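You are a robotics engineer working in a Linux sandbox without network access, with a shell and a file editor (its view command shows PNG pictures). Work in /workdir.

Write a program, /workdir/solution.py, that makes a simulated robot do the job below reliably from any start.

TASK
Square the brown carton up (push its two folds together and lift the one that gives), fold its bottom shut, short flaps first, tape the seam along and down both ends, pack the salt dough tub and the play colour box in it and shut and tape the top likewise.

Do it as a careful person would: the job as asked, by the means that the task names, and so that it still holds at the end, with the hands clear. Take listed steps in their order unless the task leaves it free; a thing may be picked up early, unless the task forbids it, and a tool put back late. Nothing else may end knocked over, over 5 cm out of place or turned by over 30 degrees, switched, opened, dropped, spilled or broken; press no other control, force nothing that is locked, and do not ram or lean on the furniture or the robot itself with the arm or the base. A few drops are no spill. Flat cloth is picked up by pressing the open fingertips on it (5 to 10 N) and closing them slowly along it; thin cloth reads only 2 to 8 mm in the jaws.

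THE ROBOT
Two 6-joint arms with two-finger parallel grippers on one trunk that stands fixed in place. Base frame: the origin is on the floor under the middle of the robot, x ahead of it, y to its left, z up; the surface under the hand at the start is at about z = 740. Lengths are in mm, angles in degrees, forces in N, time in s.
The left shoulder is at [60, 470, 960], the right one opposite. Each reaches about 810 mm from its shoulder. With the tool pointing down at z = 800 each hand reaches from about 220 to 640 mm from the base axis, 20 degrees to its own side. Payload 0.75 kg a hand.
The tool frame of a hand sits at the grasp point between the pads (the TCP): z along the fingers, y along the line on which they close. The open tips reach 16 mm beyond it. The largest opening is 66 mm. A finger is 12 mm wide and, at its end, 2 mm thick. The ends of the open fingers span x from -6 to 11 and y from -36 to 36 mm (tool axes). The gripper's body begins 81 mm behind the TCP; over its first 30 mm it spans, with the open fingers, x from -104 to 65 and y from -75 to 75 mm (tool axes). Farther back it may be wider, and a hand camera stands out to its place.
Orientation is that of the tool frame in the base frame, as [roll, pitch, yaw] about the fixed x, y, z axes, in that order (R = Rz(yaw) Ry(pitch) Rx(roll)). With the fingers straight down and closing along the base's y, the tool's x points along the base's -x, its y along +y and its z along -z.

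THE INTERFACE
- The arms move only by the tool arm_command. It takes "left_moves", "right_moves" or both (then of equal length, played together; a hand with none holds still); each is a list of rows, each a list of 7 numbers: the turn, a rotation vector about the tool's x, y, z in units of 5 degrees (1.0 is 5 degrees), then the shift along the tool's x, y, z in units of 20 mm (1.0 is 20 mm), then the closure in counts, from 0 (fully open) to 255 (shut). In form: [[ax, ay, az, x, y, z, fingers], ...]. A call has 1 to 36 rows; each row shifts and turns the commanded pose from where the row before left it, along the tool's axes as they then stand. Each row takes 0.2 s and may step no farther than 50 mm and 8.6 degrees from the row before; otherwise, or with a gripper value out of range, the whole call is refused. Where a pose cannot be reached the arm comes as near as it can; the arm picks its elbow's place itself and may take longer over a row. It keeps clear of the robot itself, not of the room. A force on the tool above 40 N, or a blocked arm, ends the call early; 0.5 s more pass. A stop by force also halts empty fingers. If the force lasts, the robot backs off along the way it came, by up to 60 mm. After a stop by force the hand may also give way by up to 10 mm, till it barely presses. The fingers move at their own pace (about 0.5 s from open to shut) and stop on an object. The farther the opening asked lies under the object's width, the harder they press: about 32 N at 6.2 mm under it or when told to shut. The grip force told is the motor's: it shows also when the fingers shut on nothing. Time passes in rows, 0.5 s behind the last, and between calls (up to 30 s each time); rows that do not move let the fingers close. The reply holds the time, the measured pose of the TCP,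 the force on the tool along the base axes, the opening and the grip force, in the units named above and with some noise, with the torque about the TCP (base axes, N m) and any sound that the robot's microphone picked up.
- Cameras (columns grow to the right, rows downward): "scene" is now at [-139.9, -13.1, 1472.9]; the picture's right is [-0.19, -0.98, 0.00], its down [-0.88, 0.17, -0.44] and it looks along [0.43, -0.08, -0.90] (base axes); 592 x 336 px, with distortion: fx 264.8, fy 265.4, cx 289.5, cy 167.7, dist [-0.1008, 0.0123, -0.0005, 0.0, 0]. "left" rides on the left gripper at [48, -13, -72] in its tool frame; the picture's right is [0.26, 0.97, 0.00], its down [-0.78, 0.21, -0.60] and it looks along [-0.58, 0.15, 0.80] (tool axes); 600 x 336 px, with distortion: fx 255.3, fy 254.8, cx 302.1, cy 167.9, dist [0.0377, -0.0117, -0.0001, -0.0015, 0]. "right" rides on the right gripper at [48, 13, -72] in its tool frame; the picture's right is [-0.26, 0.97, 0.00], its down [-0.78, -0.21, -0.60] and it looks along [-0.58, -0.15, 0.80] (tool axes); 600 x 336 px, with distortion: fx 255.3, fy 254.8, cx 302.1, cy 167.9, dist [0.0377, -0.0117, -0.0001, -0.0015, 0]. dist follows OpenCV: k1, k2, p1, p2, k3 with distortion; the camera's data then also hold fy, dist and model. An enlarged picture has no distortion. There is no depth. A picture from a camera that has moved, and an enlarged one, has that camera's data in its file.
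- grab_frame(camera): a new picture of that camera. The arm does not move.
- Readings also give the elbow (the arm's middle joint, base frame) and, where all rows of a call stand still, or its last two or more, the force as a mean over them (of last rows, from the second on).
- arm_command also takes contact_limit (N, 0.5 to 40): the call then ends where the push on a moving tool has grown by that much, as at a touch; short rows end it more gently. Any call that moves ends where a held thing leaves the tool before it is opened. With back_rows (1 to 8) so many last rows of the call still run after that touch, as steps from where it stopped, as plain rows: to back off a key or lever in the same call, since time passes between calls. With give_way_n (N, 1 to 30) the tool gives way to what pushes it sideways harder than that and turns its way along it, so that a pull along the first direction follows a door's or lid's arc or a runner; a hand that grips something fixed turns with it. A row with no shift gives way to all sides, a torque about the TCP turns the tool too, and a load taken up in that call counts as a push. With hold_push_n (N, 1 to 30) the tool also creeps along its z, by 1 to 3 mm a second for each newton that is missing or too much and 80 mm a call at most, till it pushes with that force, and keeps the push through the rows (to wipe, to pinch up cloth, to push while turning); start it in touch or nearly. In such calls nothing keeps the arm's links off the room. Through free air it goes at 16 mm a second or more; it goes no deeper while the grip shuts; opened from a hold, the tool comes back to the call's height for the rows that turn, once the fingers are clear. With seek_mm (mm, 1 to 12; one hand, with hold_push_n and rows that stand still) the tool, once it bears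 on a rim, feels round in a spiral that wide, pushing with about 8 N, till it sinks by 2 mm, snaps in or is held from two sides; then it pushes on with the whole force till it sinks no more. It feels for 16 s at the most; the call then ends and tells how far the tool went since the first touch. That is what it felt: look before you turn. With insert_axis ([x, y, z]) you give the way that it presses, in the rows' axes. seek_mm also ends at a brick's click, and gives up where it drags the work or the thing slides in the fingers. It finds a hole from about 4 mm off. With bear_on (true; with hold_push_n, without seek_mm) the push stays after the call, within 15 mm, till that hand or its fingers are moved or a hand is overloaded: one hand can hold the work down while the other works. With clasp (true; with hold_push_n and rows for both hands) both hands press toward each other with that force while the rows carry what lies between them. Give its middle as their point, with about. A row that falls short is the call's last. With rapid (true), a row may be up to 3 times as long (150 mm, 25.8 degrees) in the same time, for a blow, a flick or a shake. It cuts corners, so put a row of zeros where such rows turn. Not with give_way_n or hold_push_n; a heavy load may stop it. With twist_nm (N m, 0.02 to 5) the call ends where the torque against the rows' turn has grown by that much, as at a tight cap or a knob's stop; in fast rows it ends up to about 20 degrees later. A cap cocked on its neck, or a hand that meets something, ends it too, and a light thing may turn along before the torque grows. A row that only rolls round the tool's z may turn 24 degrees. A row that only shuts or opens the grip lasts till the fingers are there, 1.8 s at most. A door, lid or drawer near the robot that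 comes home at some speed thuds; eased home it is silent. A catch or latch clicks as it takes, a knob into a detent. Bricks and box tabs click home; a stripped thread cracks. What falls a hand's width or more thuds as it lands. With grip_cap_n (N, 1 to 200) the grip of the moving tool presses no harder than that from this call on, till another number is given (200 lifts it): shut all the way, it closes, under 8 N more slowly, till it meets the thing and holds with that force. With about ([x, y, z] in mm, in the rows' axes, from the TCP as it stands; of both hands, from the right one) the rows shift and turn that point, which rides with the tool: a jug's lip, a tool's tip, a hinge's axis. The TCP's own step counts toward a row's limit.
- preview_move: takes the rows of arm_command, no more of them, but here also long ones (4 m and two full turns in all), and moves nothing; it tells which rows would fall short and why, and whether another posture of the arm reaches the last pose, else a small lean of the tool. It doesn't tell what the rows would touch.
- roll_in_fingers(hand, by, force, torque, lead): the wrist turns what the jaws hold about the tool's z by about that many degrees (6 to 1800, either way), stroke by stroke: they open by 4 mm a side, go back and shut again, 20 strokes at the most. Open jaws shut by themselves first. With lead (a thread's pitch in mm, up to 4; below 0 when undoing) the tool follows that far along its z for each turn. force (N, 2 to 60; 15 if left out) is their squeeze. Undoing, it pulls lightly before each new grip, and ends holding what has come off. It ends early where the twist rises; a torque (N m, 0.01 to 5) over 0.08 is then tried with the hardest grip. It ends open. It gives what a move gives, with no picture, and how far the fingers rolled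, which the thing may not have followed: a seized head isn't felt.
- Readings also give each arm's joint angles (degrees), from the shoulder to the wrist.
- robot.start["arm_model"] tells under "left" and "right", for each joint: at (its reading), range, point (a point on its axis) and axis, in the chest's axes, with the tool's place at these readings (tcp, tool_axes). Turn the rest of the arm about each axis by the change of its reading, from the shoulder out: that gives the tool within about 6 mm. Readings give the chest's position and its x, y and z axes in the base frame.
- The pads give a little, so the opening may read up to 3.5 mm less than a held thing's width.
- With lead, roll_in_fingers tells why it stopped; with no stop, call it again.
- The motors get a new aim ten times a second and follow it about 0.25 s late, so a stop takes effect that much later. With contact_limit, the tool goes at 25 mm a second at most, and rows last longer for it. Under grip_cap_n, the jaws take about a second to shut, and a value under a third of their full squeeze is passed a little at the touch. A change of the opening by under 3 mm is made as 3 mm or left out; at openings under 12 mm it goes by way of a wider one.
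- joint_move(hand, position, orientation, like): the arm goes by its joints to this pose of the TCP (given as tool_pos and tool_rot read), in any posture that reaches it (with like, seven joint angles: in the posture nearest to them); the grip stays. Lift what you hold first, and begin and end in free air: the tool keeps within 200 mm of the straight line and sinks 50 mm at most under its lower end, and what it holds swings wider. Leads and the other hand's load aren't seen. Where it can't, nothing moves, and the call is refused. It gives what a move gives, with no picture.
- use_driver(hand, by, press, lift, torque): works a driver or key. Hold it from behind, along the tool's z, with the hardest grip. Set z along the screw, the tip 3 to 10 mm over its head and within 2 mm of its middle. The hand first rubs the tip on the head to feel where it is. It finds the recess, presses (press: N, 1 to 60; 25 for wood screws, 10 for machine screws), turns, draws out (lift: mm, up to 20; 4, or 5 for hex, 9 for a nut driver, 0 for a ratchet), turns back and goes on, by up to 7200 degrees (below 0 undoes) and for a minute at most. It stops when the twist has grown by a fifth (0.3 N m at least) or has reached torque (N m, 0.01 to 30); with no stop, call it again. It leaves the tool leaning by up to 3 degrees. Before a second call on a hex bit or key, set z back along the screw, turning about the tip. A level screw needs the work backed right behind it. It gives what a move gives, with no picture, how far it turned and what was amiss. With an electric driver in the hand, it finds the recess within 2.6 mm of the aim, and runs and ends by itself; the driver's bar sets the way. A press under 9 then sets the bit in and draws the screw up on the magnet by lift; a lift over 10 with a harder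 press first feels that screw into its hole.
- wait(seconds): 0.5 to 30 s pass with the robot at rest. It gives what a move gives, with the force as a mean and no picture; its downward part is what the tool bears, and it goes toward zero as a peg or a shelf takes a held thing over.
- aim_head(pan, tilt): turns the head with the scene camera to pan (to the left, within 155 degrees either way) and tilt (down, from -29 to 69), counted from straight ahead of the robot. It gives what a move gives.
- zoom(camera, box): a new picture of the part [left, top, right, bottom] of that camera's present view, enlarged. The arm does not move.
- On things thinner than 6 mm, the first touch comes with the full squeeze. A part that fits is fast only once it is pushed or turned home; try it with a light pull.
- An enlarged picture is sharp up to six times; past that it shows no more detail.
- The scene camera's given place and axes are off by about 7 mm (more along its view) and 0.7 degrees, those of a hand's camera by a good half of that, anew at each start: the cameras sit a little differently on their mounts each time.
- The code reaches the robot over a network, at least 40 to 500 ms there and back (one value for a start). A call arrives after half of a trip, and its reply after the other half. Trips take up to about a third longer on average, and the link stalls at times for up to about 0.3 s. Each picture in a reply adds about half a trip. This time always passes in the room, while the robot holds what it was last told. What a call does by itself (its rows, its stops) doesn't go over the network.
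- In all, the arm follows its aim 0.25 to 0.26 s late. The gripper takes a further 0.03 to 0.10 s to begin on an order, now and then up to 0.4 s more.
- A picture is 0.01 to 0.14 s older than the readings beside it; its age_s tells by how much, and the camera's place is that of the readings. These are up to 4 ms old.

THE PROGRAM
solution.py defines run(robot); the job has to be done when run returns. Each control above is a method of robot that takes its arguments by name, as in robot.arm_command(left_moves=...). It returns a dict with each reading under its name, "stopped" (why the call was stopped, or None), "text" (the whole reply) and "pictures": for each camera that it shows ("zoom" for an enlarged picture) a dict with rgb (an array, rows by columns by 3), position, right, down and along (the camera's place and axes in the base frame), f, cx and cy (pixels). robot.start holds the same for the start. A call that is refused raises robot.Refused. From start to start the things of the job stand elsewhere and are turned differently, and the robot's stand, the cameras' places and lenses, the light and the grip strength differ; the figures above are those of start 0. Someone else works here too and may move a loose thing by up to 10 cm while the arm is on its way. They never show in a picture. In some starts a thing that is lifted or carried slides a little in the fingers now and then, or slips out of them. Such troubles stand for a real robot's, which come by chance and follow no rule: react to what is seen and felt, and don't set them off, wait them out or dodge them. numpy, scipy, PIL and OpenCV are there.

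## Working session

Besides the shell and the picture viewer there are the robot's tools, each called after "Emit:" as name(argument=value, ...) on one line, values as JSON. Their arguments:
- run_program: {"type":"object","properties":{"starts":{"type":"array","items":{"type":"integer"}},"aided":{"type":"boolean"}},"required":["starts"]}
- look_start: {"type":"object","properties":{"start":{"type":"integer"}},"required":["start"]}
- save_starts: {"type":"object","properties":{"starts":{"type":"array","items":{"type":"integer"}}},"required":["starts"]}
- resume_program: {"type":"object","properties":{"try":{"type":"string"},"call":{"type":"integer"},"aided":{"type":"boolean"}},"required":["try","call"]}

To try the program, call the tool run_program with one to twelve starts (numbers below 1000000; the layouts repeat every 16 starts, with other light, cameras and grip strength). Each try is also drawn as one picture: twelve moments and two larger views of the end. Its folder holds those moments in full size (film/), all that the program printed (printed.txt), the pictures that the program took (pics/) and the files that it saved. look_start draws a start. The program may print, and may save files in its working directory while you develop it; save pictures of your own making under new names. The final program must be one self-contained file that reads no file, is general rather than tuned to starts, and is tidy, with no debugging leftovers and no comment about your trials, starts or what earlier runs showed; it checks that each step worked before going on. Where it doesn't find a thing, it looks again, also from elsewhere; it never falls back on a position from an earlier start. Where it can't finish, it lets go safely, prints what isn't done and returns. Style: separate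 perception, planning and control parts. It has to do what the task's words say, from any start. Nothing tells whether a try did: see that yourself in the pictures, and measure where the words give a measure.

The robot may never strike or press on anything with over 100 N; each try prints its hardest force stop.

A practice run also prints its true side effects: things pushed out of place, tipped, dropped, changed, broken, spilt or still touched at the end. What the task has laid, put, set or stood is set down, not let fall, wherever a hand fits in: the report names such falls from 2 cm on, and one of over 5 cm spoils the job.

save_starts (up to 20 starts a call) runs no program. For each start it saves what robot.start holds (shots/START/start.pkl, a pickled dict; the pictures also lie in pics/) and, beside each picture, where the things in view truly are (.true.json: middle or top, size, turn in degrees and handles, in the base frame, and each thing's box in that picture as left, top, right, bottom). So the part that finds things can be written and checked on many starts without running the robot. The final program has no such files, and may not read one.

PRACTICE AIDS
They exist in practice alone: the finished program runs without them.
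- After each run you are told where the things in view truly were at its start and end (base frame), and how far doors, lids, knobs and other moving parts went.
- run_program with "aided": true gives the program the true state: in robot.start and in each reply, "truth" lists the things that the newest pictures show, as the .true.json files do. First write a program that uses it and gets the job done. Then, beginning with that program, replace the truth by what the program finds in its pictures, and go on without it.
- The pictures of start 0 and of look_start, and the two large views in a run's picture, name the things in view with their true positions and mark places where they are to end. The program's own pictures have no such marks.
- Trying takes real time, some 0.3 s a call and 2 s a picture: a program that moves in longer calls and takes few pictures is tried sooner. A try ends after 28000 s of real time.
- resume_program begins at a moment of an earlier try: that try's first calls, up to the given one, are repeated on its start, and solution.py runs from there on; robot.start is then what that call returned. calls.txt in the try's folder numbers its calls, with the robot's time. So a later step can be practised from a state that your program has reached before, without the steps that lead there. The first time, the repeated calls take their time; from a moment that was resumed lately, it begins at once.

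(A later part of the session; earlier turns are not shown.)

```bash
cd /workdir && cat src/g_plan.py
```

```text
# ======================================================================== planning

PLATFORM_EDGE, PLATFORM_TOP = 176.0, 833.0
LEAFLET_SLOPE, CLUTTER_TOP = 0.51, TABLE + 78
HOVER = 85 * Z
REST = {'left': at((330, 340, 990), DOWN), 'right': at((330, -400, 990), DOWN)}
ASIDE = vec(-25, -25, 110, 0, 90, -25)
VIEWPOINTS = np.array([[58, 36, 53, -15, 72, 104], [82, 14, 98, -47, 54, 130], [82, 27, 110, -108, 77, -96],
                       [80, 2, 123, -72, 74, -7], [53, 31, 50, -18, 98, 13], [21, -12, 127, 55, 46, -30],
                       [25, 7, 133, 115, 46, -23], [33, 7, 125, 98, 25, -59]], float)


def posture(hand, q):
    """The tool's pose at joint angles given for the right arm, mirrored for the left."""
    return forward(hand, q * MIRROR[hand])[0]


def stance(yaw, tilt):
    """Fingers down, closing across the direction yaw, their tips ahead of the wrist along it by tilt."""
    return about_z(yaw) @ about_y(-tilt) @ DOWN


def hand_corners(opening):
    """The corners of the gripper's rail, of its two cameras and of the fingers' bulges, in the tool frame."""
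    half = opening / 2 + 23
    return np.vstack([block((-28, -76, -100), (25, 76, -69)), block((-110, -25, -132), (-62, 25, -97)),
                      block((38, -25, -90), (62, 25, -68)), block((-18, -half, -29), (18, half, -20))])


def rim(solids):
    """Points all round the footprint of some solids."""
    hull = cv2.convexHull(np.vstack(solids)[:, :2].astype(np.float32))[:, 0].astype(float)
    return np.vstack([np.linspace(a, b, int(np.linalg.norm(b - a) / 12) + 1, endpoint=False)
                      for a, b in zip(hull, np.roll(hull, 1, axis=0))])


class Room:
    """The free space over the table, with some of the job's things, and perhaps the open carton, standing on it."""

    def __init__(self, table_map, places, carton=None):
        self.map, self.edge, self.carton = table_map, table_map.edge, carton
        solids = [solid for thing, place in places.items() for solid in placed(place, thing.body)]
        taken = table_map.taken.copy()
        for solid in solids + ([] if carton is None else placed(carton, [block(-HALF_SIZE, HALF_SIZE)])):
            cv2.fillConvexPoly(taken, cv2.convexHull(table_map.cells(solid)[:, ::-1].astype(np.int32)), 1)
        self.distance = table_map.CELL * (cv2.distanceTransform(1 - taken, cv2.DIST_L2, 5)
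                                          - cv2.distanceTransform(taken, cv2.DIST_L2, 5))

    def gap(self, points):
        """How far points on the table lie from what stands there."""
        cells = self.map.cells(points)
        return self.distance[cells[..., 0], cells[..., 1]]

    def clearance(self, points):
        """How near the nearest of these points in the air comes to the table, the platform, a leaflet or a thing."""
        x, _, z = points.T
        leaflet = self.map.back_line[self.map.cells(points)[:, 1]] + LEAFLET_SLOPE * (z - TABLE) - x
        gaps = [z - TABLE, np.maximum(x - PLATFORM_EDGE, z - PLATFORM_TOP), leaflet, np.maximum(self.gap(points), z - CLUTTER_TOP)]
        if self.carton is not None:
            beside = (abs((points - self.carton.p) @ self.carton.R) - HALF_SIZE)[:, :2].max(1)
            gaps.append(np.maximum(beside, z - TABLE - LID - RIM) - 8)
        return np.min(gaps)

    def ease(self, hand, poses, opening=66):
        """How comfortably a hand takes these poses; below zero it cannot."""
        margins = [25.0]
        for pose in poses:
            margins += [1.5 * (joint_margin(hand, pose) - 6), self.clearance(placed(pose, [hand_corners(opening)])[0])]
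        return min(margins)


class Bite:
    """Where the fingertips take the tub or the box: how far ahead of its middle, how high, and at which tilts."""

    def __init__(self, ahead, height, tilts):
        self.ahead, self.height, self.tilts = ahead, height, tilts

    def grip(self, place, yaw, tilt):
        return at(place.p + about_z(yaw) @ vec(self.ahead, 0, self.height), stance(yaw, tilt))

    def at_tilt(self, tilt):
        return Bite(self.ahead, self.height, [tilt])


PARKING = {TUB: Bite(0, 42, (0, 20, -20, 35)), BOX: Bite(0, 27, (0, 20, -20, 35))}
PACKING = {TUB: Bite(0, 44, [20]), BOX: Bite(20, 34, [22])}


def grips(thing, place, bite):
    """The tool poses that take the tub or the box from above."""
    yaws = range(0, 360, 20) if thing is TUB else heading(place) + vec(0, 180)
    return [(tilt, bite.grip(place, yaw, tilt)) for tilt in bite.tilts for yaw in yaws]


def best_grip(room, hand, thing, place, bite):
    """The ease, tilt and tool pose of the best grip of this hand on a thing."""
    def merit(grip):
        tilt, pose = grip
        ease = room.ease(hand, [pose, pose + HOVER])
        return ease - 0.2 * abs(tilt) - (0.03 * abs(inverse(hand, pose)[5]) if ease > 0 else 0)
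    tilt, pose = max(grips(thing, place, bite), key=merit)
    return room.ease(hand, [pose, pose + HOVER]), tilt, pose


def stowing(carton, thing):
    """The left hand's pose that sets the tub or the box on the carton's floor; it leans the tub, to keep clear of the flaps."""
    along, across, yaw, lean = (58, -20, 18, 16) if thing is TUB else (-10, -12, 0, 0)
    place, bite = carton * upright(along, across, yaw, 2 * BOARD - LID), PACKING[thing]
    return bite.grip(place, heading(place) - 90, bite.tilts[0]).turned(place.R @ Y * -lean, place(-TUB_RADIUS, 0, 0))


class Stations:
    """Where the carton is squared up, where it is folded and taped, and where it is packed."""

    def __init__(self, room, gun):
        beside_gun = np.vstack(placed(gun, GUN.body))[:, 1].max() + 310
        y = np.clip(beside_gun, -80, 15)
        self.squaring = upright(min(400, room.map.back(y - 240, y + 100) - 135), y)
        self.taping = upright(min(max(350, room.edge + 88), room.map.back(-250, 0) - 172), -115, 135)
        self.packing = upright(min(self.taping.p[0] - 5, room.map.back(-70, 130) - 168), 30, 90)

    def spare(self, points):
        """How far points on the table lie from where the carton and the hands will work."""
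        x, y = np.moveaxis(points[..., :2] - self.squaring.p[:2], -1, 0)
        return np.minimum.reduce([y - 185, np.maximum(y - 255, abs(x) - 30),
                                  np.maximum(y - 215, np.maximum(-x, x - 110)), points[..., 1] - self.packing.p[1] - 120])


def parking_margin(room, stations, thing, place):
    outline = rim(placed(place, thing.body))
    return min(room.gap(outline).min() - 8, stations.spare(outline).min(), outline[:, 0].min() - room.edge - 4)


def spots(room, stations, thing, place, midway=False):
    """Places to set a thing down, the best first: out of the way, or midway within both hands' reach."""
    grid = np.stack(np.meshgrid(np.arange(240, 560, 10.0), np.arange(-60, 370, 10.0)), -1).reshape(-1, 2)
    ranked = []
    for yaw in ([0] if thing is TUB else [0, 45, 90, 135]):
        outline = grid[:, None] + rim(placed(upright(0, 0, yaw), thing.body))
        margin = np.minimum(room.gap(outline).min(1) - 8, outline[..., 0].min(1) - room.edge - 4)
        if midway:
            merit = np.minimum(margin, 15) - 0.15 * np.hypot(grid[:, 0] - 300, 2 * grid[:, 1])
        else:
            merit = (np.minimum(np.minimum(margin, stations.spare(outline).min(1)), 20)
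                     - 0.02 * np.linalg.norm(grid - place.p[:2], axis=1) - 0.04 * abs(grid[:, 0] - 350))
        ranked += [(merit[i], *grid[i], yaw) for i in np.flatnonzero(margin > 0)]
    return [upright(*entry[1:]) for entry in sorted(ranked, reverse=True)[:60]]


def carrying_height(room, thing, start, end):
    """Just off the table where the way is free, else over all that stands on it."""
    way = np.linspace(start.p, end.p, 30)
    reach = np.linalg.norm(rim(thing.body), axis=1).max()
    return 18.0 if room.gap(way).min() > reach + 12 else CLUTTER_TOP - TABLE + 10


def sliding_route(room, start, goal):
    """Poses of the flat carton on its way to a goal, each nudged clear of what stands near."""
    centre = FLAT_CARTON.anchor * (1, 1, 0)
    turning = wrap(heading(goal) - heading(start))
    count = int(max(np.linalg.norm(goal(centre) - start(centre)) / 25, abs(turning) / 6)) + 2
    nudges = np.array([(dx, dy, 0) for dx, dy in product(range(-60, 61, 6), repeat=2)], float)
    route, last = [], np.zeros(3)
    for share in np.arange(1, count + 1) / count:
        pose = at(start(centre) + (goal(centre) - start(centre)) * share, start.R @ about_z(turning * share), centre)
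        gaps = room.gap(rim(placed(pose, FLAT_CARTON.body)) + nudges[:, None, :2]).min(1)
        merit = np.minimum(gaps, 14) - 0.1 * np.linalg.norm(nudges, axis=1) - 0.1 * np.linalg.norm(nudges - last, axis=1)
        last = nudges[np.argmax(merit)]
        route.append(pose + last)
    return route + [goal]


def sliding_grips(room, route):
    """The hands' poses on the flat carton, in its frame, that serve along a whole route: both hands', or the right one's."""
    def best(hand, y, yaws):
        def ease(grip):
            return room.ease(hand, [pose * grip + lift for pose in route[::2] + route[-1:] for lift in (0 * Z, 50 * Z)])
        grip = max((at((0, y, 9), stance(yaw, tilt)) for yaw in yaws for tilt in (0, 15, 28, 40)),
                   key=lambda grip: ease(grip) - 20 * grip.R[2, 2])
        return grip if ease(grip) > 0 else None
    both = {'left': best('left', 50, range(-105, -10, 15)), 'right': best('right', -190, range(15, 110, 15))}
    if all(both.values()):
        return both
    alone = best('right', -70, range(-20, 100, 15))
    if alone is None:
        raise Failed('the flat carton lies out of reach')
    return {'right': alone}


SQUEEZE = ((8, 6), (14, 6), (14, 10), (14, 14), (14, 18), (14, 22), (20, 19), (30, 13), (45, 8.5), (60, 7), (75, 6), (87, 5.5))


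def raised(angle):
    """How the top of the lying carton has moved, in its frame, when the side walls stand at angle."""
    return WIDTH * vec(0, -cosd(angle), sind(angle))


def fold_prop(place, y, z, angle):
    """The shut left hand at the lying carton's left fold, leaning away from walls that stand at angle."""
    return at(place(0, y, z), place.R @ turn((-np.interp(angle, (30, 75), (36, 45)), 0, 0)) @ DOWN)


def fold_lifter(place, angle, height, out, rise):
    """The open right hand with its outer fingertip at the right fold, which it meets at height while that lies flat."""
    below = BOARD + raised(2)[2] - height + np.interp(angle, (15, 45, 75), (0, 3, 5))
    point = vec(0, -LENGTH / 2 - 1 - 2.5 * sind(angle) - out, BOARD - below + rise) + raised(angle)
    return at(place(point), place.R @ turn((12, 0, 0)) @ stance(0, np.interp(angle, (30, 80), (0, 20))), OUTER)


def top_presser(place, angle, rise):
    """The open right hand with its inner fingertip on top of the lying carton."""
    yaw, lean, pitch = (np.interp(angle, (87, 100, 125), values) for values in ((0, 0, 30), (3, -6, -6), (20, 25, 35)))
    R = place.R @ about_z(yaw) @ turn((lean, 0, 0)) @ stance(0, pitch)
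    return at(place(vec(-6, -38, 2 * BOARD + rise) + raised(angle)), R, INNER)


def flap_pinch():
    """The right hand's pose on the long flap at -y of the standing carton, in the carton's frame."""
    return at((-15, -WIDTH / 2 - BOARD / 2, HEIGHT / 2 + 39), about_y(-25) @ DOWN)


def as_standing(place):
    """The frame that the squared, lying carton has when it stands, its end toward the robot being the upper one."""
    return place * Pose((0, 0, WIDTH / 2 + BOARD), np.column_stack([Y, -Z, -X]))


def raising_route(place, goal):
    """Poses of the carton as it is turned up about its far edge and drawn in toward a goal."""
    lying, edge = as_standing(place), place(RIM, 0, 0)
    route = [lying.turned(place.R @ Y * angle, edge) + place.R @ vec(-back, -0.9 * angle, 3 + 0.1 * angle)
             for angle, back in ((15, 30), (30, 77), (50, 150), (70, 192), (90, 235))]
    return route + [goal + 12 * Z]


def leaning(carton, along, across, closing):
    """Fingers down with the wrist leaning toward the carton's +x by along and its +y by across; closing is in its axes."""
    return carton.R @ frame(-vec(np.tan(np.radians(along)), np.tan(np.radians(across)), 1), closing)


def short_flap(side, angle, reach, across):
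    """Where a fingertip bears on the short flap at the carton's +x or -x end, and the way that it pushes."""
    normal = vec(side * cosd(angle), 0, sind(angle))
    hinge = vec(side * LENGTH / 2, across, HEIGHT / 2 - 3)
    return hinge + reach * vec(-side * sind(angle), 0, cosd(angle)) + (4.2 + 0.8 * cosd(angle)) * normal, -normal


def short_flap_pinch(carton, side, angle, reach):
    """The right hand astride the short flap at the carton's +x or -x end, its fingertips that far from the crease."""
    R = about_y(-side * angle) @ frame(-Z, X)
    return carton * at(vec(side * (LENGTH + BOARD) / 2, 0, HEIGHT / 2 - 3) - reach * R[:, 2], R)


def long_flap(side, angle, reach, along):
    """Where a fingertip bears on the long flap at the carton's +y or -y side, and the way that it pushes."""
    normal = vec(0, side * cosd(angle), sind(angle))
    hinge = vec(along, side * WIDTH / 2, HEIGHT / 2 + 1)
    return hinge + reach * vec(0, -side * sind(angle), cosd(angle)) + 5.5 * normal, -normal


def flap_holder(carton, angle, reach):
    """The open left hand with its outer finger on the long flap at -y; once that is shut, the inner one is on the other."""
    return at(carton(long_flap(-1, angle, reach, 66)[0]), leaning(carton, 30, 0, -Y), INNER * (0, 1, 1))


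GUN_HANG, GUN_TURNING = 43, vec(400, -420, 1040)
WALL = HALF_SIZE[0] + ROLLER_RADIUS


def gun_grip(place, zero):
    """The right hand's pose on the lying gun's handle, as square to it as the wrist's range allows."""
    poses = [at(place(GUN_HANDLE + GUN_MIDDLE * Z), place.R @ about_z(180 + off) @ DOWN)
             for off in sorted(range(-16, 17), key=abs)]
    for pose in poses:
        joints = [inverse('right', pose + lift) for lift in (0 * Z, HOVER)]
        if all(q is not None and abs(q[5] - zero[5]) < JOINT_HIGH[5] - 3 and abs(q[5]) < 178 for q in joints):
            return pose
    raise Failed('the tape gun lies out of reach')


def gun_hold(hang):
    """The tool's pose in the gun's frame when the gun hangs down from the fingers by this angle."""
    return at(GUN_HANDLE, about_y(-hang) @ about_z(180) @ DOWN)


def gun_raised(grip, angle, held=GUN_HANDLE):
    """The hand's pose when it has raised the gun's handle by angle, the gun's toe staying on the table."""
    lying = grip * gun_hold(0).inverse()
    return at(lying.turned(lying.R @ Y * angle, lying(GUN_TOE))(held), grip.R)


def gun_shown(carton):
    """The hand's pose that shows the hanging gun to the head, turned the way that it will tape."""
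    return at(GUN_TURNING, about_z(heading(carton) - 90) @ DOWN)


def gun_turning(start, end):
    """Poses between two with the fingers down, the wrist turning the way round that its range allows."""
    first, last = (inverse('right', pose) for pose in (start, end))
    return [at(start(TIP) + (end(TIP) - start(TIP)) * share, forward('right', first + (last - first) * share)[0].R)
            for share in np.linspace(0, 1, 7)[1:]]


def taping_gun(carton, along, height, lean):
    """The gun's pose with its roller over the seam, its handle leaning ahead by lean."""
    return at(carton(along, 0, height), carton.R @ about_y(lean) @ np.column_stack([-Z, -X, Y]), ROLLER)


def side_holder(carton):
    """The shut left hand on the long flap at -y, leaning out of the gun's way."""
    return at(carton(0, -52, LID + 3), leaning(carton, 26, -42, X))


WRIST = np.vstack([block((-35, -35, z), (35, 35, z + 25)) for z in (-240, -190, -140)])
BARE, SHALLOW, CONTENTS = 30.0, 80.0, 42.0


class Clasp:
    """How both hands hold the carton by its end walls: the point midway between them, their tilt, roll, opening and force."""

    def __init__(self, middle, tilt=26.0, roll=0.0, opening=66.0, force=8.0):
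        self.middle, self.tilt, self.roll, self.opening, self.force = middle, tilt, roll, opening, force

    def pose(self, hand, out=0.0):
        """The hand with its fingertips on its end wall, or that far out from it."""
        side = 1 if hand == 'left' else -1
        R = about_y(side * self.tilt) @ about_z(90 + side * (90 + self.roll)) @ DOWN
        tips = block((-3.5, -self.opening / 2 - 2, 0), (8.5, self.opening / 2 + 2, 0)) @ R.T
        return self.middle * at(side * (HALF_SIZE[0] + out - (side * (tips - 2.5 * R[:, 0]))[:, 0].min()) * X, R, TIP + 2.5 * X)


def between(corners, step, spin):
    """Poses through some corners, no farther apart than a step and a spin."""
    poses = corners[:1]
    for one, other in zip(corners, corners[1:]):
        count = np.ceil(max(np.linalg.norm(other.p - one.p) / step, np.linalg.norm(rotvec(one.R.T @ other.R)) / spin))
        poses += [one.toward(other, share) for share in np.arange(1, count + 1) / max(count, 1)]
    return poses


def shifting_route(carton, station, height, pivot):
    """Clasps at a height that slide the carton to a station: only along its length, and turning about its weight's place."""
    corners = [Pose(carton(pivot, 0, height + 4), carton.R)]
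    goal = Pose((*station(pivot, 0, 0)[:2], corners[0].p[2]), station.R)
    aside = goal.inverse()(corners[0].p)[1]
    if abs(aside) > 12 and abs(wrap(heading(carton) - heading(goal))) < 20:
        corners.append(Pose(corners[0].p, about_z(100 if heading(goal) > 112 else 120)))
    crossing = sind(heading(corners[-1]) - heading(goal))
    if abs(crossing) > 0.25:
        corners.append(corners[-1] - corners[-1].R @ X * aside / crossing)
    corners += [Pose(corners[-1].p, goal.R), goal]
    return [Clasp(place - place.R @ X * pivot) for place in between(corners, 25, 9)]


def flipping_route(carton, height):
    """Clasps that lift the carton off its head, turn it over about its long axis at a height, and stand it on its bottom."""
    clasp = lambda z, tilt, roll: Clasp(Pose((*carton.p[:2], TABLE + z), carton.R), tilt, roll, opening=14, force=12)
    return ([clasp(RIM - BARE + rise, SHALLOW, 90) for rise in (0, 14)] + [clasp(height - 10, 86, 90)]
            + [clasp(height, 90, roll) for roll in np.linspace(90, 270, 7)]
            + [clasp(height - 15, 85, 270)] + [clasp(LID + BARE + rise, SHALLOW, 270) for rise in (18, 6, -3)])


def flipping_ease(room, carton, height):
    """How far the hands stay from everything, and from their joints' limits, while they turn the carton over."""
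    poses = [(hand, clasp.pose(hand, out)) for clasp in flipping_route(carton, height) for hand in HANDS for out in (0, 25)]
    return min(min(room.ease(hand, [pose], 14), room.clearance(placed(pose, [WRIST])[0])) for hand, pose in poses)


def flipping_place(room, packing):
    """Where, and how high, the carton is best turned over: low, and near the packing station."""
    options = [(packing - shift * Y, height) for shift in range(0, 161, 16) for height in (140, 170, 200)]
    return max(options, key=lambda option: min(flipping_ease(room, *option), 14) + 0.03 * option[0].p[1] - 0.05 * option[1])
```

```bash
cd /workdir && sed -n 1,400p src/h_job.py
```

```text
# ======================================================================== the job

GRIP_FORCE = 20
WIDTHS = {TUB: (46, 60), BOX: (37, 51), GUN: (16, 28), FLAT_CARTON: (0.8, 9)}


class Job:
    """The steps of the job, each with its check."""

    def __init__(self, robot):
        self.rig = Rig(robot)
        self.left, self.right = self.rig.left, self.rig.right
        self.eyes = Eyes(self.rig)
        self.places, self.carton, self.floor = {}, None, {self.left: 0.0, self.right: 0.0}
        self.taken, self.gun_home, self.hold = {}, None, None

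    def persist(self, attempt, tries, trouble):
        """Repeat an attempt till it tells that its aim is reached. Where a move is stopped, the hands back off first."""
        stopped = False
        for count in range(tries):
            try:
                if stopped:
                    self.back_off(self.left, self.right)
                    stopped = False
                if attempt(count):
                    return
            except Stopped:
                stopped = True
        raise Failed(trouble)

    def back_off(self, *arms):
        """Put back whatever these hands hold, and take them to rest."""
        for arm in arms:
            thing, grip = self.taken.get(arm, (None, None))
            if thing is GUN and self.holds(arm, GUN):
                self.return_gun()
                continue
            arm.push = np.zeros(3)
            if thing in (TUB, BOX) and self.holds(arm, thing):
                lift = max(arm.aim.p[2] + 40, TABLE + LID + RIM + 60) - grip.p[2]
                self.rig.move({arm: arm.aim + (grip.p[2] + lift - arm.aim.p[2]) * Z}, step=15)
                self.rig.travel({arm: grip + lift * Z}, step=20)
                self.set_down(arm, grip)
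            elif thing is FLAT_CARTON:
                self.rig.touch(arm, 15)
            if thing is not None:
                self.let_go(arm, min(66, arm.opening + 14))
        self.rig.move({arm: arm.aim - 30 * arm.aim.R[:, 2] for arm in arms}, step=15)
        self.rest(*arms)

    def give_up(self):
        """Let go of everything safely, as far as that can be done."""
        for _ in range(3):
            try:
                return self.back_off(self.left, self.right)
            except (Failed, self.rig.robot.Refused):
                continue

    # ---- getting to know the room

    def calibrate(self):
        """Take pictures from many sides, to learn where the hands and the cameras truly are."""
        rig, eyes = self.rig, self.eyes
        for arm in (self.left, self.right):
            rig.swing(arm, posture(arm.hand, ASIDE))
        rig.call('aim_head', pan=0, tilt=52)
        shots = [eyes.shot('scene', (x, y, x + 210, y + 119)) for x, y in ((190, 60), (190, 140), (60, 80), (320, 90))]
        for shift in (0, 6):
            for arm in (self.left, self.right):
                for q in VIEWPOINTS:
                    rig.swing(arm, posture(arm.hand, q - vec(shift, shift, 0, 0, 0, 0)))
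                    shots.append(eyes.shot(arm.hand))
                rig.swing(arm, posture(arm.hand, ASIDE))
            if eyes.calibrate(shots):
                return rig.set_zeros(eyes.calibration)
        raise Failed('the cameras show too little to place the hands by')

    def survey(self):
        for thing in (FLAT_CARTON, GUN, TUB, BOX):
            self.find(thing)
        self.map = self.eyes.table_map(self.places)
        self.eyes.note_backdrop(self.map)
        self.stations = Stations(self.room(*self.places), self.places[GUN])
        for arm in (self.left, self.right):
            self.rig.swing(arm, REST[arm.hand])

    def room(self, *without, carton=None):
        places = {thing: place for thing, place in self.places.items() if thing not in without}
        return Room(self.map, places, carton or self.carton)

    def find(self, thing):
        """Find a thing on the table: from the head, and failing that from the hands."""
        place = self.eyes.find(thing, near=self.places.get(thing))
        for arm, q in product((self.left, self.right), VIEWPOINTS[[4, 5]]):
            if place is None and arm not in self.taken and not arm.push.any():
                back = arm.aim
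                self.rig.grip(arm, OPEN)
                self.rig.swing(arm, posture(arm.hand, q))
                place = self.eyes.find(thing, arm.hand) or self.eyes.find(thing)
                self.rig.swing(arm, back)
        if place is None:
            raise Failed(f'the {thing.name} is not to be seen')
        self.places[thing] = place
        return place

    def rest(self, *arms):
        """Raise these hands and take them out of the head's sight of the work."""
        for arm in arms:
            arm.push, arm.trim = np.zeros(3), np.zeros(6)
        self.rig.move({arm: arm.aim + max(0, (930 if self.carton else 900) - arm.aim(TIP)[2]) * Z for arm in arms})
        self.rig.travel({arm: REST[arm.hand] for arm in arms})
        for arm in arms:
            self.rig.resync(arm)

    # ---- taking and setting down the tub and the box

    def pick(self, arm, thing, bite):
        """Grip the tub or the box where it stands. Gives the grip's tilt."""
        rig, place = self.rig, self.places[thing]
        arm.closure = OPEN
        for _ in range(4):
            ease, tilt, grip = best_grip(self.room(thing, FLAT_CARTON), arm.hand, thing, place, bite)
            if ease < 0:
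                raise Stopped(f'the {thing.name} stands out of reach')
            rig.travel({arm: grip + HOVER + 30 * grip.R[:, 0]})
            seen = self.eyes.find(thing, arm.hand, place) or self.find(thing)
            moved, place = np.linalg.norm(seen.p - place.p), seen
            self.places[thing] = place
            if moved < 15:
                break
        grip = min((pose for _, pose in grips(thing, place, bite.at_tilt(tilt))), key=lambda pose: np.linalg.norm(pose.R - grip.R))
        rig.move({arm: [grip + HOVER, grip + 45 * Z]})
        rig.move({arm: grip}, step=5, contact_limit=20)
        rig.settle(arm)
        self.taken[arm] = thing, grip
        rig.grip(arm, SHUT, grip_cap_n=GRIP_FORCE)
        self.check_hold(arm, thing)
        return tilt

    def holds(self, arm, thing):
        return WIDTHS[thing][0] < arm.opening < WIDTHS[thing][1]

    def check_hold(self, arm, thing):
        if not self.holds(arm, thing):
            raise Stopped(f'the {thing.name} is not in the hand')

    def let_go(self, arm, opening=66):
        arm.push, arm.load = np.zeros(3), Load()
        self.rig.grip(arm, closure(opening), grip_cap_n=200)
        self.taken.pop(arm, None)

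    def set_down(self, arm, pose):
        """Lower what the hand holds till it stands."""
        self.rig.move({arm: pose + 14 * Z}, step=15)
        self.rig.settle(arm)
        self.rig.touch(arm, 22)

    def packing_ease(self, thing, place):
        room = self.room(thing, FLAT_CARTON, carton=self.carton or self.stations.packing)
        return best_grip(room, 'left', thing, place, PACKING[thing])[0]

    def park(self, thing):
        """Stand the tub or the box where the left hand can take it for packing, and where it is not in the way till then."""
        def attempt(count):
            place, room, bite, slack = self.find(thing), self.room(thing, FLAT_CARTON), PARKING[thing], 5 * count
            out_of_the_way = self.carton is not None or parking_margin(room, self.stations, thing, place) > 2 - slack
            if out_of_the_way and self.packing_ease(thing, place) > (max(0, 5 - slack) if self.carton is None else 0):
                return True
            arm = self.left if best_grip(room, 'left', thing, place, bite)[0] > 0 else self.right
            tilt = self.pick(arm, thing, bite)
            place, room = self.places[thing], self.room(thing)
            options = ((spot, best_grip(room, arm.hand, thing, spot, bite.at_tilt(tilt)))
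                       for spot in spots(room, self.stations, thing, place, midway=arm is self.right)
                       if arm is self.right or self.packing_ease(thing, spot) > 10)
            spot, (_, _, grip) = next((option for option in options if option[1][0] > 5), (place, (0, 0, arm.aim)))
            lift = carrying_height(self.room(thing, FLAT_CARTON), thing, place, spot) * Z
            self.rig.move({arm: arm.aim + lift}, step=15)
            self.rig.travel({arm: grip + lift}, step=20)
            self.set_down(arm, grip)
            self.places[thing] = spot
            self.let_go(arm)
            self.rest(arm)
        self.persist(attempt, 7, f'the {thing.name} cannot be moved out of the way')

    def make_room(self):
        self.park(TUB)
        self.park(BOX)

    # ---- squaring the carton up

    def slide_carton(self):
        """Slide the flat carton, under the fingertips, to where both hands can work on it."""
        rig, goal = self.rig, self.stations.squaring

        def attempt(_):
            place = self.find(FLAT_CARTON)
            if np.linalg.norm(place.p - goal.p) < 18 and abs(wrap(heading(place))) < 5:
                return True
            room = self.room(FLAT_CARTON)
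            route = sliding_route(room, place, goal)
            grips = {rig.arms[hand]: grip for hand, grip in sliding_grips(room, [place] + route).items()}
            for arm in grips:
                arm.closure = OPEN
            rig.travel({arm: place * grip + 120 * Z for arm, grip in grips.items()})
            rig.move({arm: place * grip + 15 * Z for arm, grip in grips.items()})
            if all(rig.touch(arm, 30) for arm in grips):
                grips = {arm: grip + (arm.aim.p - (place * grip).p) * Z for arm, grip in grips.items()}
                for pose in route:
                    for arm, grip in grips.items():
                        way = (pose * grip).p - arm.aim.p
                        arm.push = (way / max(np.linalg.norm(way), 5) * 4.5 - 11 * Z) / len(grips)
                    rig.move({arm: pose * grip for arm, grip in grips.items()}, step=8, spin=2, ease=False)
            self.rest(*grips)
        self.persist(attempt, 7, 'the flat carton cannot be slid into reach of both hands')

    def lift_fold(self, place, angle, height):
        """Push the carton's two folds together and lift the right one. Gives the carton's place once its walls stand."""
        rig, left, right = self.rig, self.left, self.right
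        left.closure, right.closure = SHUT, OPEN
        floor = {left: 0.0, right: 0.0}
        prop = lambda y, rise=0.0, angle=0.0: fold_prop(place, y, floor[left] + rise, angle)
        lifter = lambda angle, out=0.0, rise=0.0: fold_lifter(place, angle, height, out, floor[right] + rise)
        rig.travel({left: prop(125, 170), right: lifter(angle, 14, 170 - raised(angle)[2])})
        rig.move({left: prop(115, 22), right: lifter(angle, 14, 14)})
        for arm, point in [(left, TIP), (right, OUTER)][:2 if angle < 9 else 1]:
            rig.touch(arm, 40)
            floor[arm] = self.floor[arm] = arm.point(point)[2] - TABLE
        left.push = -3 * Z
        rig.move({left: [prop(115), prop(106)], right: [lifter(angle, 14), lifter(angle, 7)]}, step=8)
        rig.settle(right, within=0.7)
        rig.move({left: prop(LENGTH / 2), right: lifter(angle)}, step=8)

        def squeeze(angle, force):
            way = unit(LENGTH * Y - raised(angle)) * force
            left.push, right.push = place.R @ vec(0, -way[1], -3), place.R @ (way - np.interp(angle, (20, 45), (0, 1.5)) * Z)
            rig.move({left: [prop(LENGTH / 2, angle=angle)] * 2, right: [lifter(angle)] * 2}, step=8, spin=3)
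            span = lambda one, other: np.linalg.norm(one(TIP) - other(OUTER))
            return span(left.pose, right.pose) - span(left.aim, right.aim)

        squeeze(angle, 3)
        first, path = squeeze(angle, 6), [angle]
        place = place + place.R @ Y * (place.inverse()(left.point())[1] - LENGTH / 2 - 1)
        for step, force in (stage for stage in SQUEEZE if stage[0] > angle):
            path.append(step)
            if not -16 < squeeze(step, force) < first + (5.5 if step <= 30 else 20):
                break
        else:
            return place
        for step in sorted(set(path[:-1]), reverse=True):
            squeeze(step, 4)
        left.push, right.push = np.zeros(3), np.zeros(3)
        rig.move({left: left.aim + place.R @ vec(0, 8, 16), right: right.aim - place.R @ Y * 15}, step=6)
        rig.move({left: left.aim + place.R @ vec(0, 70, 150), right: right.aim + 120 * Z})
        return None

    def overbend(self, place, angle, furthest):
        """Lean the walls far past upright by a fingertip on top, so that they spring back to square."""
        rig, left, right = self.rig, self.left, self.right
        propped, right.closure = left.push.any(), OPEN
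        top = lambda angle, rise: top_presser(place, angle, rise)
        if not propped:
            rig.travel({right: top(angle, 60)})
            rig.move({right: top(angle, 12)})
        right.push = place.R @ vec(0, 2, -4)
        rig.move({right: top(angle, -2)}, step=4, spin=2)
        rise = right.point(INNER)[2] - top(angle, 0)(INNER)[2]
        right.push = place.R @ vec(0, 2, -8)
        rig.move({right: [top(angle, rise)] * 2})
        if propped:
            left.push = np.zeros(3)
            rig.move({left: left.aim + place.R @ vec(0, 35, 8), right: top(97, rise)}, step=6, spin=2)
            rig.move({left: left.aim + place.R @ vec(0, 110, 190)})
        for step in np.linspace(97, furthest, 6):
            right.push = place.R @ vec(0, np.interp(step, (90, 120), (2.5, 0)), -np.interp(step, (100, 140), (8, 4)))
            rig.move({right: top(step, rise)}, step=8, spin=3)
        rig.call('wait', seconds=6)
        right.push = np.zeros(3)
        rig.move({right: [top(step, rise + 0.15 * (furthest - step)) for step in np.linspace(furthest, 100, 4)[1:]]
                  + [top(95, 35)]}, step=10, spin=4)

    def square_up(self):
        heights, furthest = (6, 5, 7.5, 4, 6.5, 8.5, 3, 6, 5, 7), 141

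        def attempt(count):
            nonlocal furthest
            place, angle = self.eyes.tube(self.places[FLAT_CARTON])
            if place is None or angle < 9:
                self.slide_carton()
                place, angle = self.places[FLAT_CARTON], 2
            self.places[FLAT_CARTON] = place
            if abs(angle - 90) < 6:
                return True
            if angle < 76:
                place, angle = self.lift_fold(place, angle, heights[count] if angle < 9 else -2), 87
            else:
                furthest += 0.8 * (90 - angle)
            if place is not None:
                self.overbend(place, angle, furthest)
            self.rest(self.left, self.right)
        self.persist(attempt, len(heights), 'the carton does not stay square')

    def raise_carton(self, place, goal):
        """Take the lying carton by its upper bottom flap and stand it on its head."""
        rig, arm = self.rig, self.right
        level = as_standing(place) * flap_pinch()
        grip = level.turned(place.R @ Y * 18, level(TIP))
        arm.closure = OPEN
        rig.swing(arm, grip - 60 * grip.R[:, 2] + 90 * Z)
        rig.move({arm: grip - 50 * grip.R[:, 2]})
        rig.settle(arm)
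        rig.move({arm: grip}, step=10)
        self.taken[arm] = FLAT_CARTON, grip
        rig.grip(arm, SHUT)
        self.check_hold(arm, FLAT_CARTON)
        rig.move({arm: [pose * flap_pinch() for pose in raising_route(place, goal)]}, step=12, spin=4)
        rig.settle(arm)
        rig.move({arm: goal * flap_pinch()}, step=4)
        self.let_go(arm, 27)
        rig.move({arm: arm.aim + 55 * Z})
        self.rest(arm)

    def stand_up(self):
        goal = self.stations.taping + RIM * Z

        def attempt(count):
            if count:
                self.carton = self.eyes.carton(goal, OPEN_END, OPEN_END)
                if self.carton is not None:
                    return True
                self.square_up()
            self.raise_carton(self.places[FLAT_CARTON], goal)
        self.persist(attempt, 5, 'the carton does not stand up')
        del self.places[FLAT_CARTON]

    # ---- folding the flaps

    def felt(self, arm):
        """The carton's place, at the height at which this hand has felt the table."""
        return self.carton + self.floor[arm] * Z

    def crease_short_flaps(self):
        """Pinch each short flap of the open tube and bend it part way in, where it keeps the tube from shearing."""
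        rig, arm = self.rig, self.right
        goal = self.stations.taping * upright(0, 0, -5, RIM)
        for side in (-1, 1):
            pinch = lambda angle, reach=40: short_flap_pinch(self.felt(arm), side, angle, reach)
            arm.closure = OPEN
            rig.travel({arm: pinch(0, 105)})
            rig.move({arm: pinch(0)}, step=12)
            rig.settle(arm)
            self.taken[arm] = FLAT_CARTON, arm.aim
            rig.grip(arm, SHUT)
            self.check_hold(arm, FLAT_CARTON)
            self.carton = goal
            rig.move({arm: pinch(0, 42)}, step=6, spin=2)
            arm.push = -8 * Z
            rig.move({arm: [pinch(angle) for angle in (0, 15, 30, 45)]}, step=8, spin=4)
            rig.call('wait', seconds=5)
            rig.move({arm: pinch(CREASED_END[0])}, step=8, spin=4)
            rig.press(arm, np.zeros(3))
            self.let_go(arm, 40)
            rig.move({arm: [pinch(CREASED_END[0], 90), pinch(CREASED_END[0], 90) + 30 * Z]})
        self.rest(arm)

    def fold_short_flaps(self, bent):
        """Fold both short flaps in: the far one till it stays, while the left hand goes on holding the near one."""
        rig, left, right, carton = self.rig, self.left, self.right, self.carton

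        def near(angle, reach, force=0.0):
            point, way = short_flap(1, angle, reach, -WIDTH / 2 - BOARD + 19)
            left.push = carton.R @ way * force
            return at(self.felt(left)(point - 2 * way), leaning(carton, np.interp(angle, (0, 60), (35, 30)), 0, -Y))

        def far(angle, reach, force=0.0, across=-30, tilt=None, lean=0):
            point, way = short_flap(-1, angle, reach, across)
            right.push = carton.R @ way * force
            tilt = np.interp(angle, (0, 90), (40, 25)) if tilt is None else tilt
            return at(self.felt(right)(point), leaning(carton, -tilt, lean, X))

        left.closure, right.closure = closure(50), SHUT
        rig.travel({left: near(-35, 45) + 60 * Z, right: far(-35, 45) + 60 * Z})
        rig.move({left: near(-25, 45), right: far(-25, 45)})
        rig.settle(left, right)
        for angle, reach in ((0, 45), (20, 44), (40, 42), (60, 39), (80, 36), (93, 34)):
            force = SHORT_CREASE / reach * np.clip(0.2 + (angle - bent) / 20, 0, 1)
            rig.move({left: near(angle, reach, force), right: far(angle, reach, force)}, step=8)
        for angle, across, tilt, lean in ((115, -24, 15, 4), (135, -18, 7, 8), (152, -15, 3, 10)):
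            rig.move({right: far(angle, 38, SHORT_CREASE / 38, across, tilt, lean)}, step=5, spin=4)
        rig.call('wait', seconds=6)
        rig.move({left: near(93, 34, 4), right: far(120, 38, 2, -15, 7, 8)}, step=8)
        rig.move({right: [far(75, 38, 0, -15, 7, 8), far(75, 38, 0, -15, 7, 8) + 90 * Z]})
        rig.settle(left)

    def fold_long_flaps(self):
        """Fold the long flaps over the short ones, and leave the open left hand holding both."""
        rig, left, right, carton = self.rig, self.left, self.right, self.carton

        def shut_finger(angle, reach, force=0.0):
```

```bash
cd /workdir && sed -n 400,750p src/h_job.py; cat src/z_run.py
```

```text
        def shut_finger(angle, reach, force=0.0):
            point, way = long_flap(1, angle, reach, 32)
            right.push = carton.R @ way * force
            return at(self.felt(right)(point), leaning(carton, -28, np.interp(angle, (0, 60), (15, 27)), Y))

        def outer_finger(angle, reach, force=0.0):
            left.push = carton.R @ long_flap(-1, angle, reach, 0)[1] * force
            return flap_holder(self.felt(left), angle, reach)

        rig.grip(left, closure(36))
        rig.travel({right: shut_finger(-25, 58) + 60 * Z})
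        rig.move({right: shut_finger(-20, 58)})
        rig.settle(right)
        holding = left.push
        for angle, reach in ((0, 58), (15, 58), (30, 56), (45, 54), (60, 51), (75, 48), (90, 46)):
            goal = shut_finger(angle, reach, LONG_CREASE / reach * min(1, 0.15 + angle / 20))
            left.push = holding - right.push * (1, 1, 0)
            rig.move({right: goal, left: left.aim}, step=8)
            if np.linalg.norm(right.point() - goal(TIP)) > 16:
                raise Stopped('a long flap has jammed')
        rig.press(right, -15 * Z)
        left.push = np.zeros(3)
        rig.grip(left, closure(50))
        left.closure = OPEN
        rig.move({left: [left.aim + 40 * Z, outer_finger(-10, 54)]}, step=12)
        for angle, reach in ((0, 54), (15, 53), (30, 51), (45, 48), (60, 44), (75, 40), (90, 37)):
            goal = outer_finger(angle, reach, LONG_CREASE / reach * min(1, 0.15 + angle / 20))
            right.push = -15 * Z - left.push * (1, 1, 0)
            rig.move({left: goal, right: right.aim}, step=8)
        rig.press(left, -14 * Z)
        right.push = np.zeros(3)
        rig.move({right: right.aim + carton.R @ vec(-10, 20, 40)})
        rig.press(left, -20 * Z)
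        self.rest(right)

    def flaps_held(self):
        return abs(self.felt(self.left).inverse()(self.left.point())[2] - LID - 2) < 9

    def hold_flaps(self, lower):
        """Press the half risen long flaps shut again, from above, with the open left hand."""
        rig, left = self.rig, self.left
        self.carton = self.eyes.carton(self.carton, SHUT_END, lower) or self.carton
        left.closure, pose = OPEN, flap_holder(self.felt(left), 90, 37)
        rig.travel({left: pose + 90 * Z})
        rig.settle(left)
        for rise, force in ((35, 3), (15, 8), (0, 14), (0, 20)):
            left.push = -force * Z
            rig.move({left: pose + rise * Z}, step=6)
        if not self.flaps_held():
            raise Stopped('the flaps do not shut')

    def fold_flaps(self, lower):
        upper = CREASED_END if lower == OPEN_END else OPEN_END

        def attempt(count):
            if count:
                self.back_off(self.left, self.right)
            elif upper == CREASED_END:
                self.crease_short_flaps()
            self.see_carton(upper, lower)
            self.fold_short_flaps(upper[0])
            self.fold_long_flaps()
            return self.flaps_held()
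        self.persist(attempt, 4, 'the flaps do not shut')

    # ---- taping

    def grip_gun(self):
        """Shut the right hand on the lying gun's handle. Gives where the gun lay."""
        rig, arm, place = self.rig, self.right, self.find(GUN)
        for _ in range(3):
            arm.closure, aimed = closure(50), place
            rig.travel({arm: gun_grip(aimed, arm.zero) + HOVER})
            place = self.eyes.find(GUN, 'right', aimed) or self.eyes.find(GUN, near=aimed) or aimed
            if close_to(place, aimed, 15, 8):
                place = aimed
                break
        self.places[GUN], grip = place, gun_grip(place, arm.zero)
        rig.move({arm: grip + 30 * Z})
        rig.move({arm: grip}, step=8)
        rig.settle(arm)
        self.taken[arm] = GUN, grip
        rig.grip(arm, SHUT, grip_cap_n=200)
        self.check_hold(arm, GUN)
        return place

    def take_gun(self):
        """Grip the gun's handle, let the gun swing down about it on its toe, and bring it upright."""
        rig, arm = self.rig, self.right
        place = self.grip_gun()
        self.gun_home, self.hold, grip = self.gun_home or place, None, self.taken[arm][1]
        rig.grip(arm, SHUT, grip_cap_n=12)
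        arm.load = Load(0.6 * GUN_WEIGHT)
        rig.move({arm: [gun_raised(grip, angle) for angle in np.linspace(0, GUN_HANG, 6)[1:]]}, step=15)
        rig.settle(arm)
        rig.grip(arm, SHUT, grip_cap_n=200)
        self.show_gun()

    def show_gun(self):
        """Bring the gun before the head, and see how it hangs in the fingers."""
        rig, arm, shown = self.rig, self.right, gun_shown(self.carton)
        high = lambda pose: pose + (self.carton.p[2] + 280 - pose(TIP)[2]) * Z
        arm.push, arm.trim, arm.load = np.zeros(3), np.zeros(6), Load(GUN_WEIGHT)
        if self.hold is None:
            rig.move({arm: [arm.aim + 20 * Z, at(GUN_TURNING, arm.aim.R)]}, step=15)
            rig.move({arm: gun_turning(arm.aim, shown)}, spin=8)
            self.hold = gun_hold(GUN_HANG + 4)
        elif np.linalg.norm(arm.aim.p - shown.p) > 30:
            rig.move({arm: [high(arm.aim), high(shown + vec(-40, 90, 0)), shown]}, step=20, spin=5)
        self.check_hold(arm, GUN)
        self.hold = self.eyes.gun_hold(arm.pose, self.hold) or self.hold
        arm.load = Load(GUN_WEIGHT, self.hold.inverse()(GUN_CENTRE), self.hold.inverse()(ROLLER))

    def return_gun(self):
        """Set the gun on its toe where it belongs, and let it down on its side."""
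        rig, arm = self.rig, self.right
        self.show_gun()
        grip, hold = gun_grip(self.gun_home, arm.zero), self.hold
        hang = np.degrees(np.arctan2(hold.R[0, 2], -hold.R[2, 2]))
        lowered = lambda angle: gun_raised(grip, angle, hold(TIP))
        rig.move({arm: gun_turning(arm.aim, at(GUN_TURNING, grip.R))}, spin=8)
        rig.move({arm: [lowered(hang) + 30 * Z, lowered(hang - 2)]}, step=12)
        arm.load = Load(0.6 * GUN_WEIGHT)
        rig.move({arm: lowered(hang - 6)}, step=8, grip_cap_n=12)
        rig.move({arm: [lowered(angle) for angle in np.linspace(hang - 6, 4, 5)[1:]]}, step=12)
        arm.load = Load()
        rig.move({arm: lowered(0)}, step=4)
        self.let_go(arm, 50)
        self.rest(arm)

    def tidy_gun(self):
        """Put the gun back, and see that it lies where it belongs."""
        def attempt(count):
            if self.right not in self.taken:
                if close_to(self.find(GUN), self.gun_home, 18 + 5 * count, 9 + 3 * count):
                    return True
                self.take_gun()
            self.return_gun()
        self.persist(attempt, 6, 'the tape gun is not back in its place')
        self.gun_home = None

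    def roll(self, along, height, lean, forward=0.0, down=0.0, step=6):
        """Take the gun's roller to a place at the seam, pressing forward and down. Gives where it seems to be."""
        left, right, carton = self.left, self.right, self.felt(self.right)
        right.push = carton.R @ vec(forward, 0, -down)
        paths = {right: taping_gun(carton, along, height, lean) * self.hold}
        if left.push.any():
            left.push, paths[left] = carton.R @ vec(-0.6 * forward, 0, left.push[2]), left.aim
        self.rig.move(paths, step=step, spin=4)
        return (carton.inverse() * right.pose * self.hold.inverse())(ROLLER)

    def catch_tape(self):
        """Press the tape's end on the far wall and roll it up toward the edge. Gives where the wall seems to be, if it holds."""
        rig, roll = self.rig, self.roll
        for lean, force in ((-18, 7), (-24, 8), (-18, 10)):
            roll(-WALL - 15, -5, lean, step=10)
            rig.settle(self.right)
            wall = roll(-WALL, -5, lean, 4)[0]
            wall = min(roll(wall, -2, lean, force)[0], -WALL + 8)
            rig.heard = ''
            on_wall = roll(wall, 30, -18, force)[0]
            if 'rip' in rig.heard.split('snap')[-1]:
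                rig.heard = ''
                return on_wall
            roll(-WALL - 15, 30, -18)
        return None

    def tape_seam(self, wall):
        """Roll the tape over the far edge and along the seam; the left hand makes way and holds the carton beside it."""
        rig, left, carton, roll = self.rig, self.left, self.carton, self.roll
        for height in range(41, 80, 4):
            if roll(wall - 2, height, -18, 6)[0] > wall + 4:
                break
        roll(-WALL + 8, height + 10, -14, 3)
        for height in range(height + 14, 90, 5):
            if roll(-96, height, -8, 1)[0] > -101:
                break
        top = level = LID + ROLLER_RADIUS - 2
        settled = lambda place: np.clip(place[2], level - 14, level + 8)
        roll(-96, top, -3, 0, 4)
        for along, forward in ((-95, 1), (-60, 2), (-30, 2)):
            top = settled(roll(along, top, 8, forward, 12))
        holder, left.push = side_holder(self.felt(left)), np.zeros(3)
        rig.move({left: left.aim + carton.R @ vec(20, -10, 45)})
        left.closure = SHUT
        rig.move({left: [holder + carton.R @ vec(35, -30, 40), holder + 12 * Z]})
        rig.settle(left)
        for force in (8, 22):
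            left.push = -force * Z
            rig.move({left: holder}, step=5)
        for along, lean, force in ((10, 8, 12), (50, 14, 12), (80, 26, 11), (84, 44, 7), (88, 58, 7)):
            top = settled(roll(along, top, lean, 2, force))
        place = roll(102, top, 58, 2, 8)
        if place[0] < 104:
            roll(min(210 - place[0], 118), settled(place), 58, 2, 7)
        return settled(place)

    def tape_near_end(self, top):
        """Roll the tape down the near wall from just under its edge. True if the tape has not torn till there.

        The gun swings down in the fingers as it is pressed on this wall, so the hand rises meanwhile."""
        roll = self.roll
        roll(WALL, top + 2, 60, 1)
        for landing in (top - 7, top - 13, top - 19):
            roll(WALL + 4, landing, 60)
            self.rig.settle(self.right)
            wall = roll(WALL - 2, landing + 2, 60, -3)[0]
            for rise in (8, 12):
                wall = roll(wall - 2, landing + rise, 60, -6)[0]
            if wall > WALL - 28:
                break
            roll(WALL, top + 2, 60, 1)
        wall = max(wall, WALL - 22)
        roll(wall, top - 22, 60, -6)
        whole = 'snap' not in self.rig.heard
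        roll(wall, top - 42, 60, -6)
        return whole

    def lay_tape(self):
        """Roll the tape up the far end, along the seam and down the near end, and cut it. True if it went on in one piece."""
        rig, left = self.rig, self.left
        self.roll(-190, 70, 0, step=15)
        wall = self.catch_tape()
        if wall is None:
            self.roll(-190, 70, 0, step=15)
            return False
        whole = self.tape_near_end(self.tape_seam(wall))
        for along, height, lean in ((WALL + 8, 10, 58), (150, 25, 48), (160, 90, 30)):
            self.roll(along, height, lean)
        left.push = np.zeros(3)
        rig.move({left: [left.aim + 25 * Z, left.aim + self.carton.R @ vec(40, -130, 80)]})
        self.rest(left)
        return whole

    def tape(self, lower):
        """Tape the shut flaps, and again if the tape has torn or does not show along the seam and down the end."""
        def attempt(_):
            if not self.left.push.any():
                self.hold_flaps(lower)
            self.carton = self.eyes.carton(self.carton, SHUT_END, lower) or self.carton
            self.take_gun()
            whole = self.lay_tape()
            self.return_gun()
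            self.carton = self.eyes.carton(self.carton, SHUT_END, lower) or self.carton
            return whole and self.eyes.taped(self.carton)
        self.persist(attempt, 6, 'the tape does not hold')
        self.tidy_gun()

    # ---- moving the carton between both hands

    def clasp(self, clasp, share=0.0, out=0.0, rise=0.0, drift=None, **options):
        """Take both hands to their places in a clasp, pressing toward each other with a share of its force."""
        paths = {}
        for arm, side in ((self.left, 1), (self.right, -1)):
            arm.push = -side * share * clasp.force * clasp.middle.R[:, 0]
            paths[arm] = clasp.pose(arm.hand, out) + (self.floor[arm] + rise) * Z + (drift[arm] if drift else 0)
        self.rig.move(paths, **options)

    def spread(self, clasp):
        """How much farther apart than they are aimed the clasping hands stand."""
        left, right = (arm.point() - arm.aim(TIP) for arm in (self.left, self.right))
        return (left - right) @ clasp.middle.R[:, 0]

    def carry(self, route):
        """Take the carton along a route of clasps, making up for how the arms trail; stop if it gets away."""
        arms, clasp = (self.left, self.right), route[0]
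        self.left.closure = self.right.closure = closure(clasp.opening)
        self.rig.travel({arm: clasp.pose(arm.hand, 35) + 120 * Z for arm in arms})
        self.clasp(clasp, out=25, rise=20)
        self.clasp(clasp, out=15)
        self.rig.settle(*arms)
        for share in (0.2, 0.6, 1):
            self.clasp(clasp, share, step=4)
        drift = {arm: np.zeros(3) for arm in arms}
        for clasp in route[1:] if abs(self.spread(clasp)) < 14 else ():
            self.clasp(clasp, 1, drift=drift, step=10, spin=5, ease=False)
            if self.spread(clasp) < -16:
                break
            apart = clasp.middle.R[:, 0] * self.spread(clasp) / 2
            for arm, side in zip(arms, (1, -1)):
                drift[arm] = 0.4 * drift[arm] - 0.6 * (arm.point() - arm.aim(TIP) - side * apart)
        self.clasp(clasp, 0.3, drift=drift)
        self.clasp(clasp, out=18, rise=5, drift=drift, step=5)
        self.clasp(clasp, out=35, rise=TABLE + 210 - clasp.middle.p[2])
        self.rest(*arms)

    def see_carton(self, upper, lower, *elsewhere):
        """Find the standing carton again, where it was or at other places where it may be."""
        for place in (*elsewhere, self.carton):
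            seen = self.eyes.carton(place, upper, lower)
            if seen is not None:
                self.carton = seen
                return seen
        raise Failed('the carton is not to be seen standing')

    def bring(self, station, upper, lower, pivot=0.0, leeway=0.0):
        """Bring the standing carton to a station."""
        def attempt(count):
            carton, slack = self.see_carton(upper, lower, *[station][:count]), leeway + min(12 + 6 * count, 30)
            if close_to(carton, station, slack, slack / 2):
                return True
            self.carry(shifting_route(carton, station, BARE if lower == SHUT_END else -BARE, pivot))
        self.persist(attempt, 6, 'the carton does not come along')

    def flip(self):
        """Turn the carton over between both hands."""
        station, height = flipping_place(Room(self.map, self.places), self.stations.packing)

        def attempt(count):
            if count and not self.eyes.taped(self.see_carton(SHUT_END, OPEN_END), ends=False):
                return self.see_carton(OPEN_END, SHUT_END)
            self.bring(station, SHUT_END, OPEN_END)
            self.carry(flipping_route(self.carton, height))
        self.persist(attempt, 5, 'the carton does not turn over')

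    # ---- packing

    def stow(self, thing):
        """Set the tub or the box on the carton's floor."""
        rig, arm, over_rim = self.rig, self.left, (LID + RIM + 15) * Z
        self.pick(arm, thing, PACKING[thing])
        rig.move({arm: [arm.aim + 15 * Z, arm.aim + over_rim]}, step=15)
        self.see_carton(OPEN_END, SHUT_END)
        pose = stowing(self.felt(arm), thing)
        rig.travel({arm: pose + over_rim}, step=20)
        rig.move({arm: pose + 75 * Z}, step=15)
        rig.settle(arm)
        self.set_down(arm, pose)
        self.let_go(arm, min(66, arm.opening + 13))
        rig.move({arm: [arm.aim + 30 * Z, arm.aim + over_rim - 30 * Z]}, step=12)
        arm.closure = OPEN
        self.rest(arm)

    def pack(self, thing):
        def attempt(count):
            if count and self.eyes.inside(thing, self.see_carton(OPEN_END, SHUT_END)):
                return True
            self.bring(self.stations.packing, OPEN_END, SHUT_END, CONTENTS * (thing is BOX), 15)
            self.park(thing)
            self.stow(thing)
        self.persist(attempt, 6, f'the {thing.name} does not get into the carton')
        del self.places[thing]

    def steps(self):
        return [('look round', self.calibrate), ('find the things', self.survey), ('make room', self.make_room),
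                ('slide the carton into reach', self.slide_carton), ('square the carton up', self.square_up),
                ('stand it on its head', self.stand_up), ('fold its bottom shut', lambda: self.fold_flaps(OPEN_END)),
                ('tape its bottom', lambda: self.tape(OPEN_END)), ('turn it over', self.flip),
                ('pack the tub', lambda: self.pack(TUB)), ('pack the box', lambda: self.pack(BOX)),
                ('bring it back', lambda: self.bring(self.stations.taping, OPEN_END, SHUT_END, CONTENTS)),
                ('fold its top shut', lambda: self.fold_flaps(SHUT_END)), ('tape its top', lambda: self.tape(SHUT_END))]


def run(robot):
    job = Job(robot)
    steps = job.steps()
    for done, (_, step) in enumerate(steps):
        try:
            step()
        except (Failed, robot.Refused) as trouble:
            job.give_up()
            print(f'Stopped: {trouble}. Not done: ' + '; '.join(name for name, _ in steps[done:]) + '.')
            return
    print('The carton is packed, and taped at the bottom and the top.')
```

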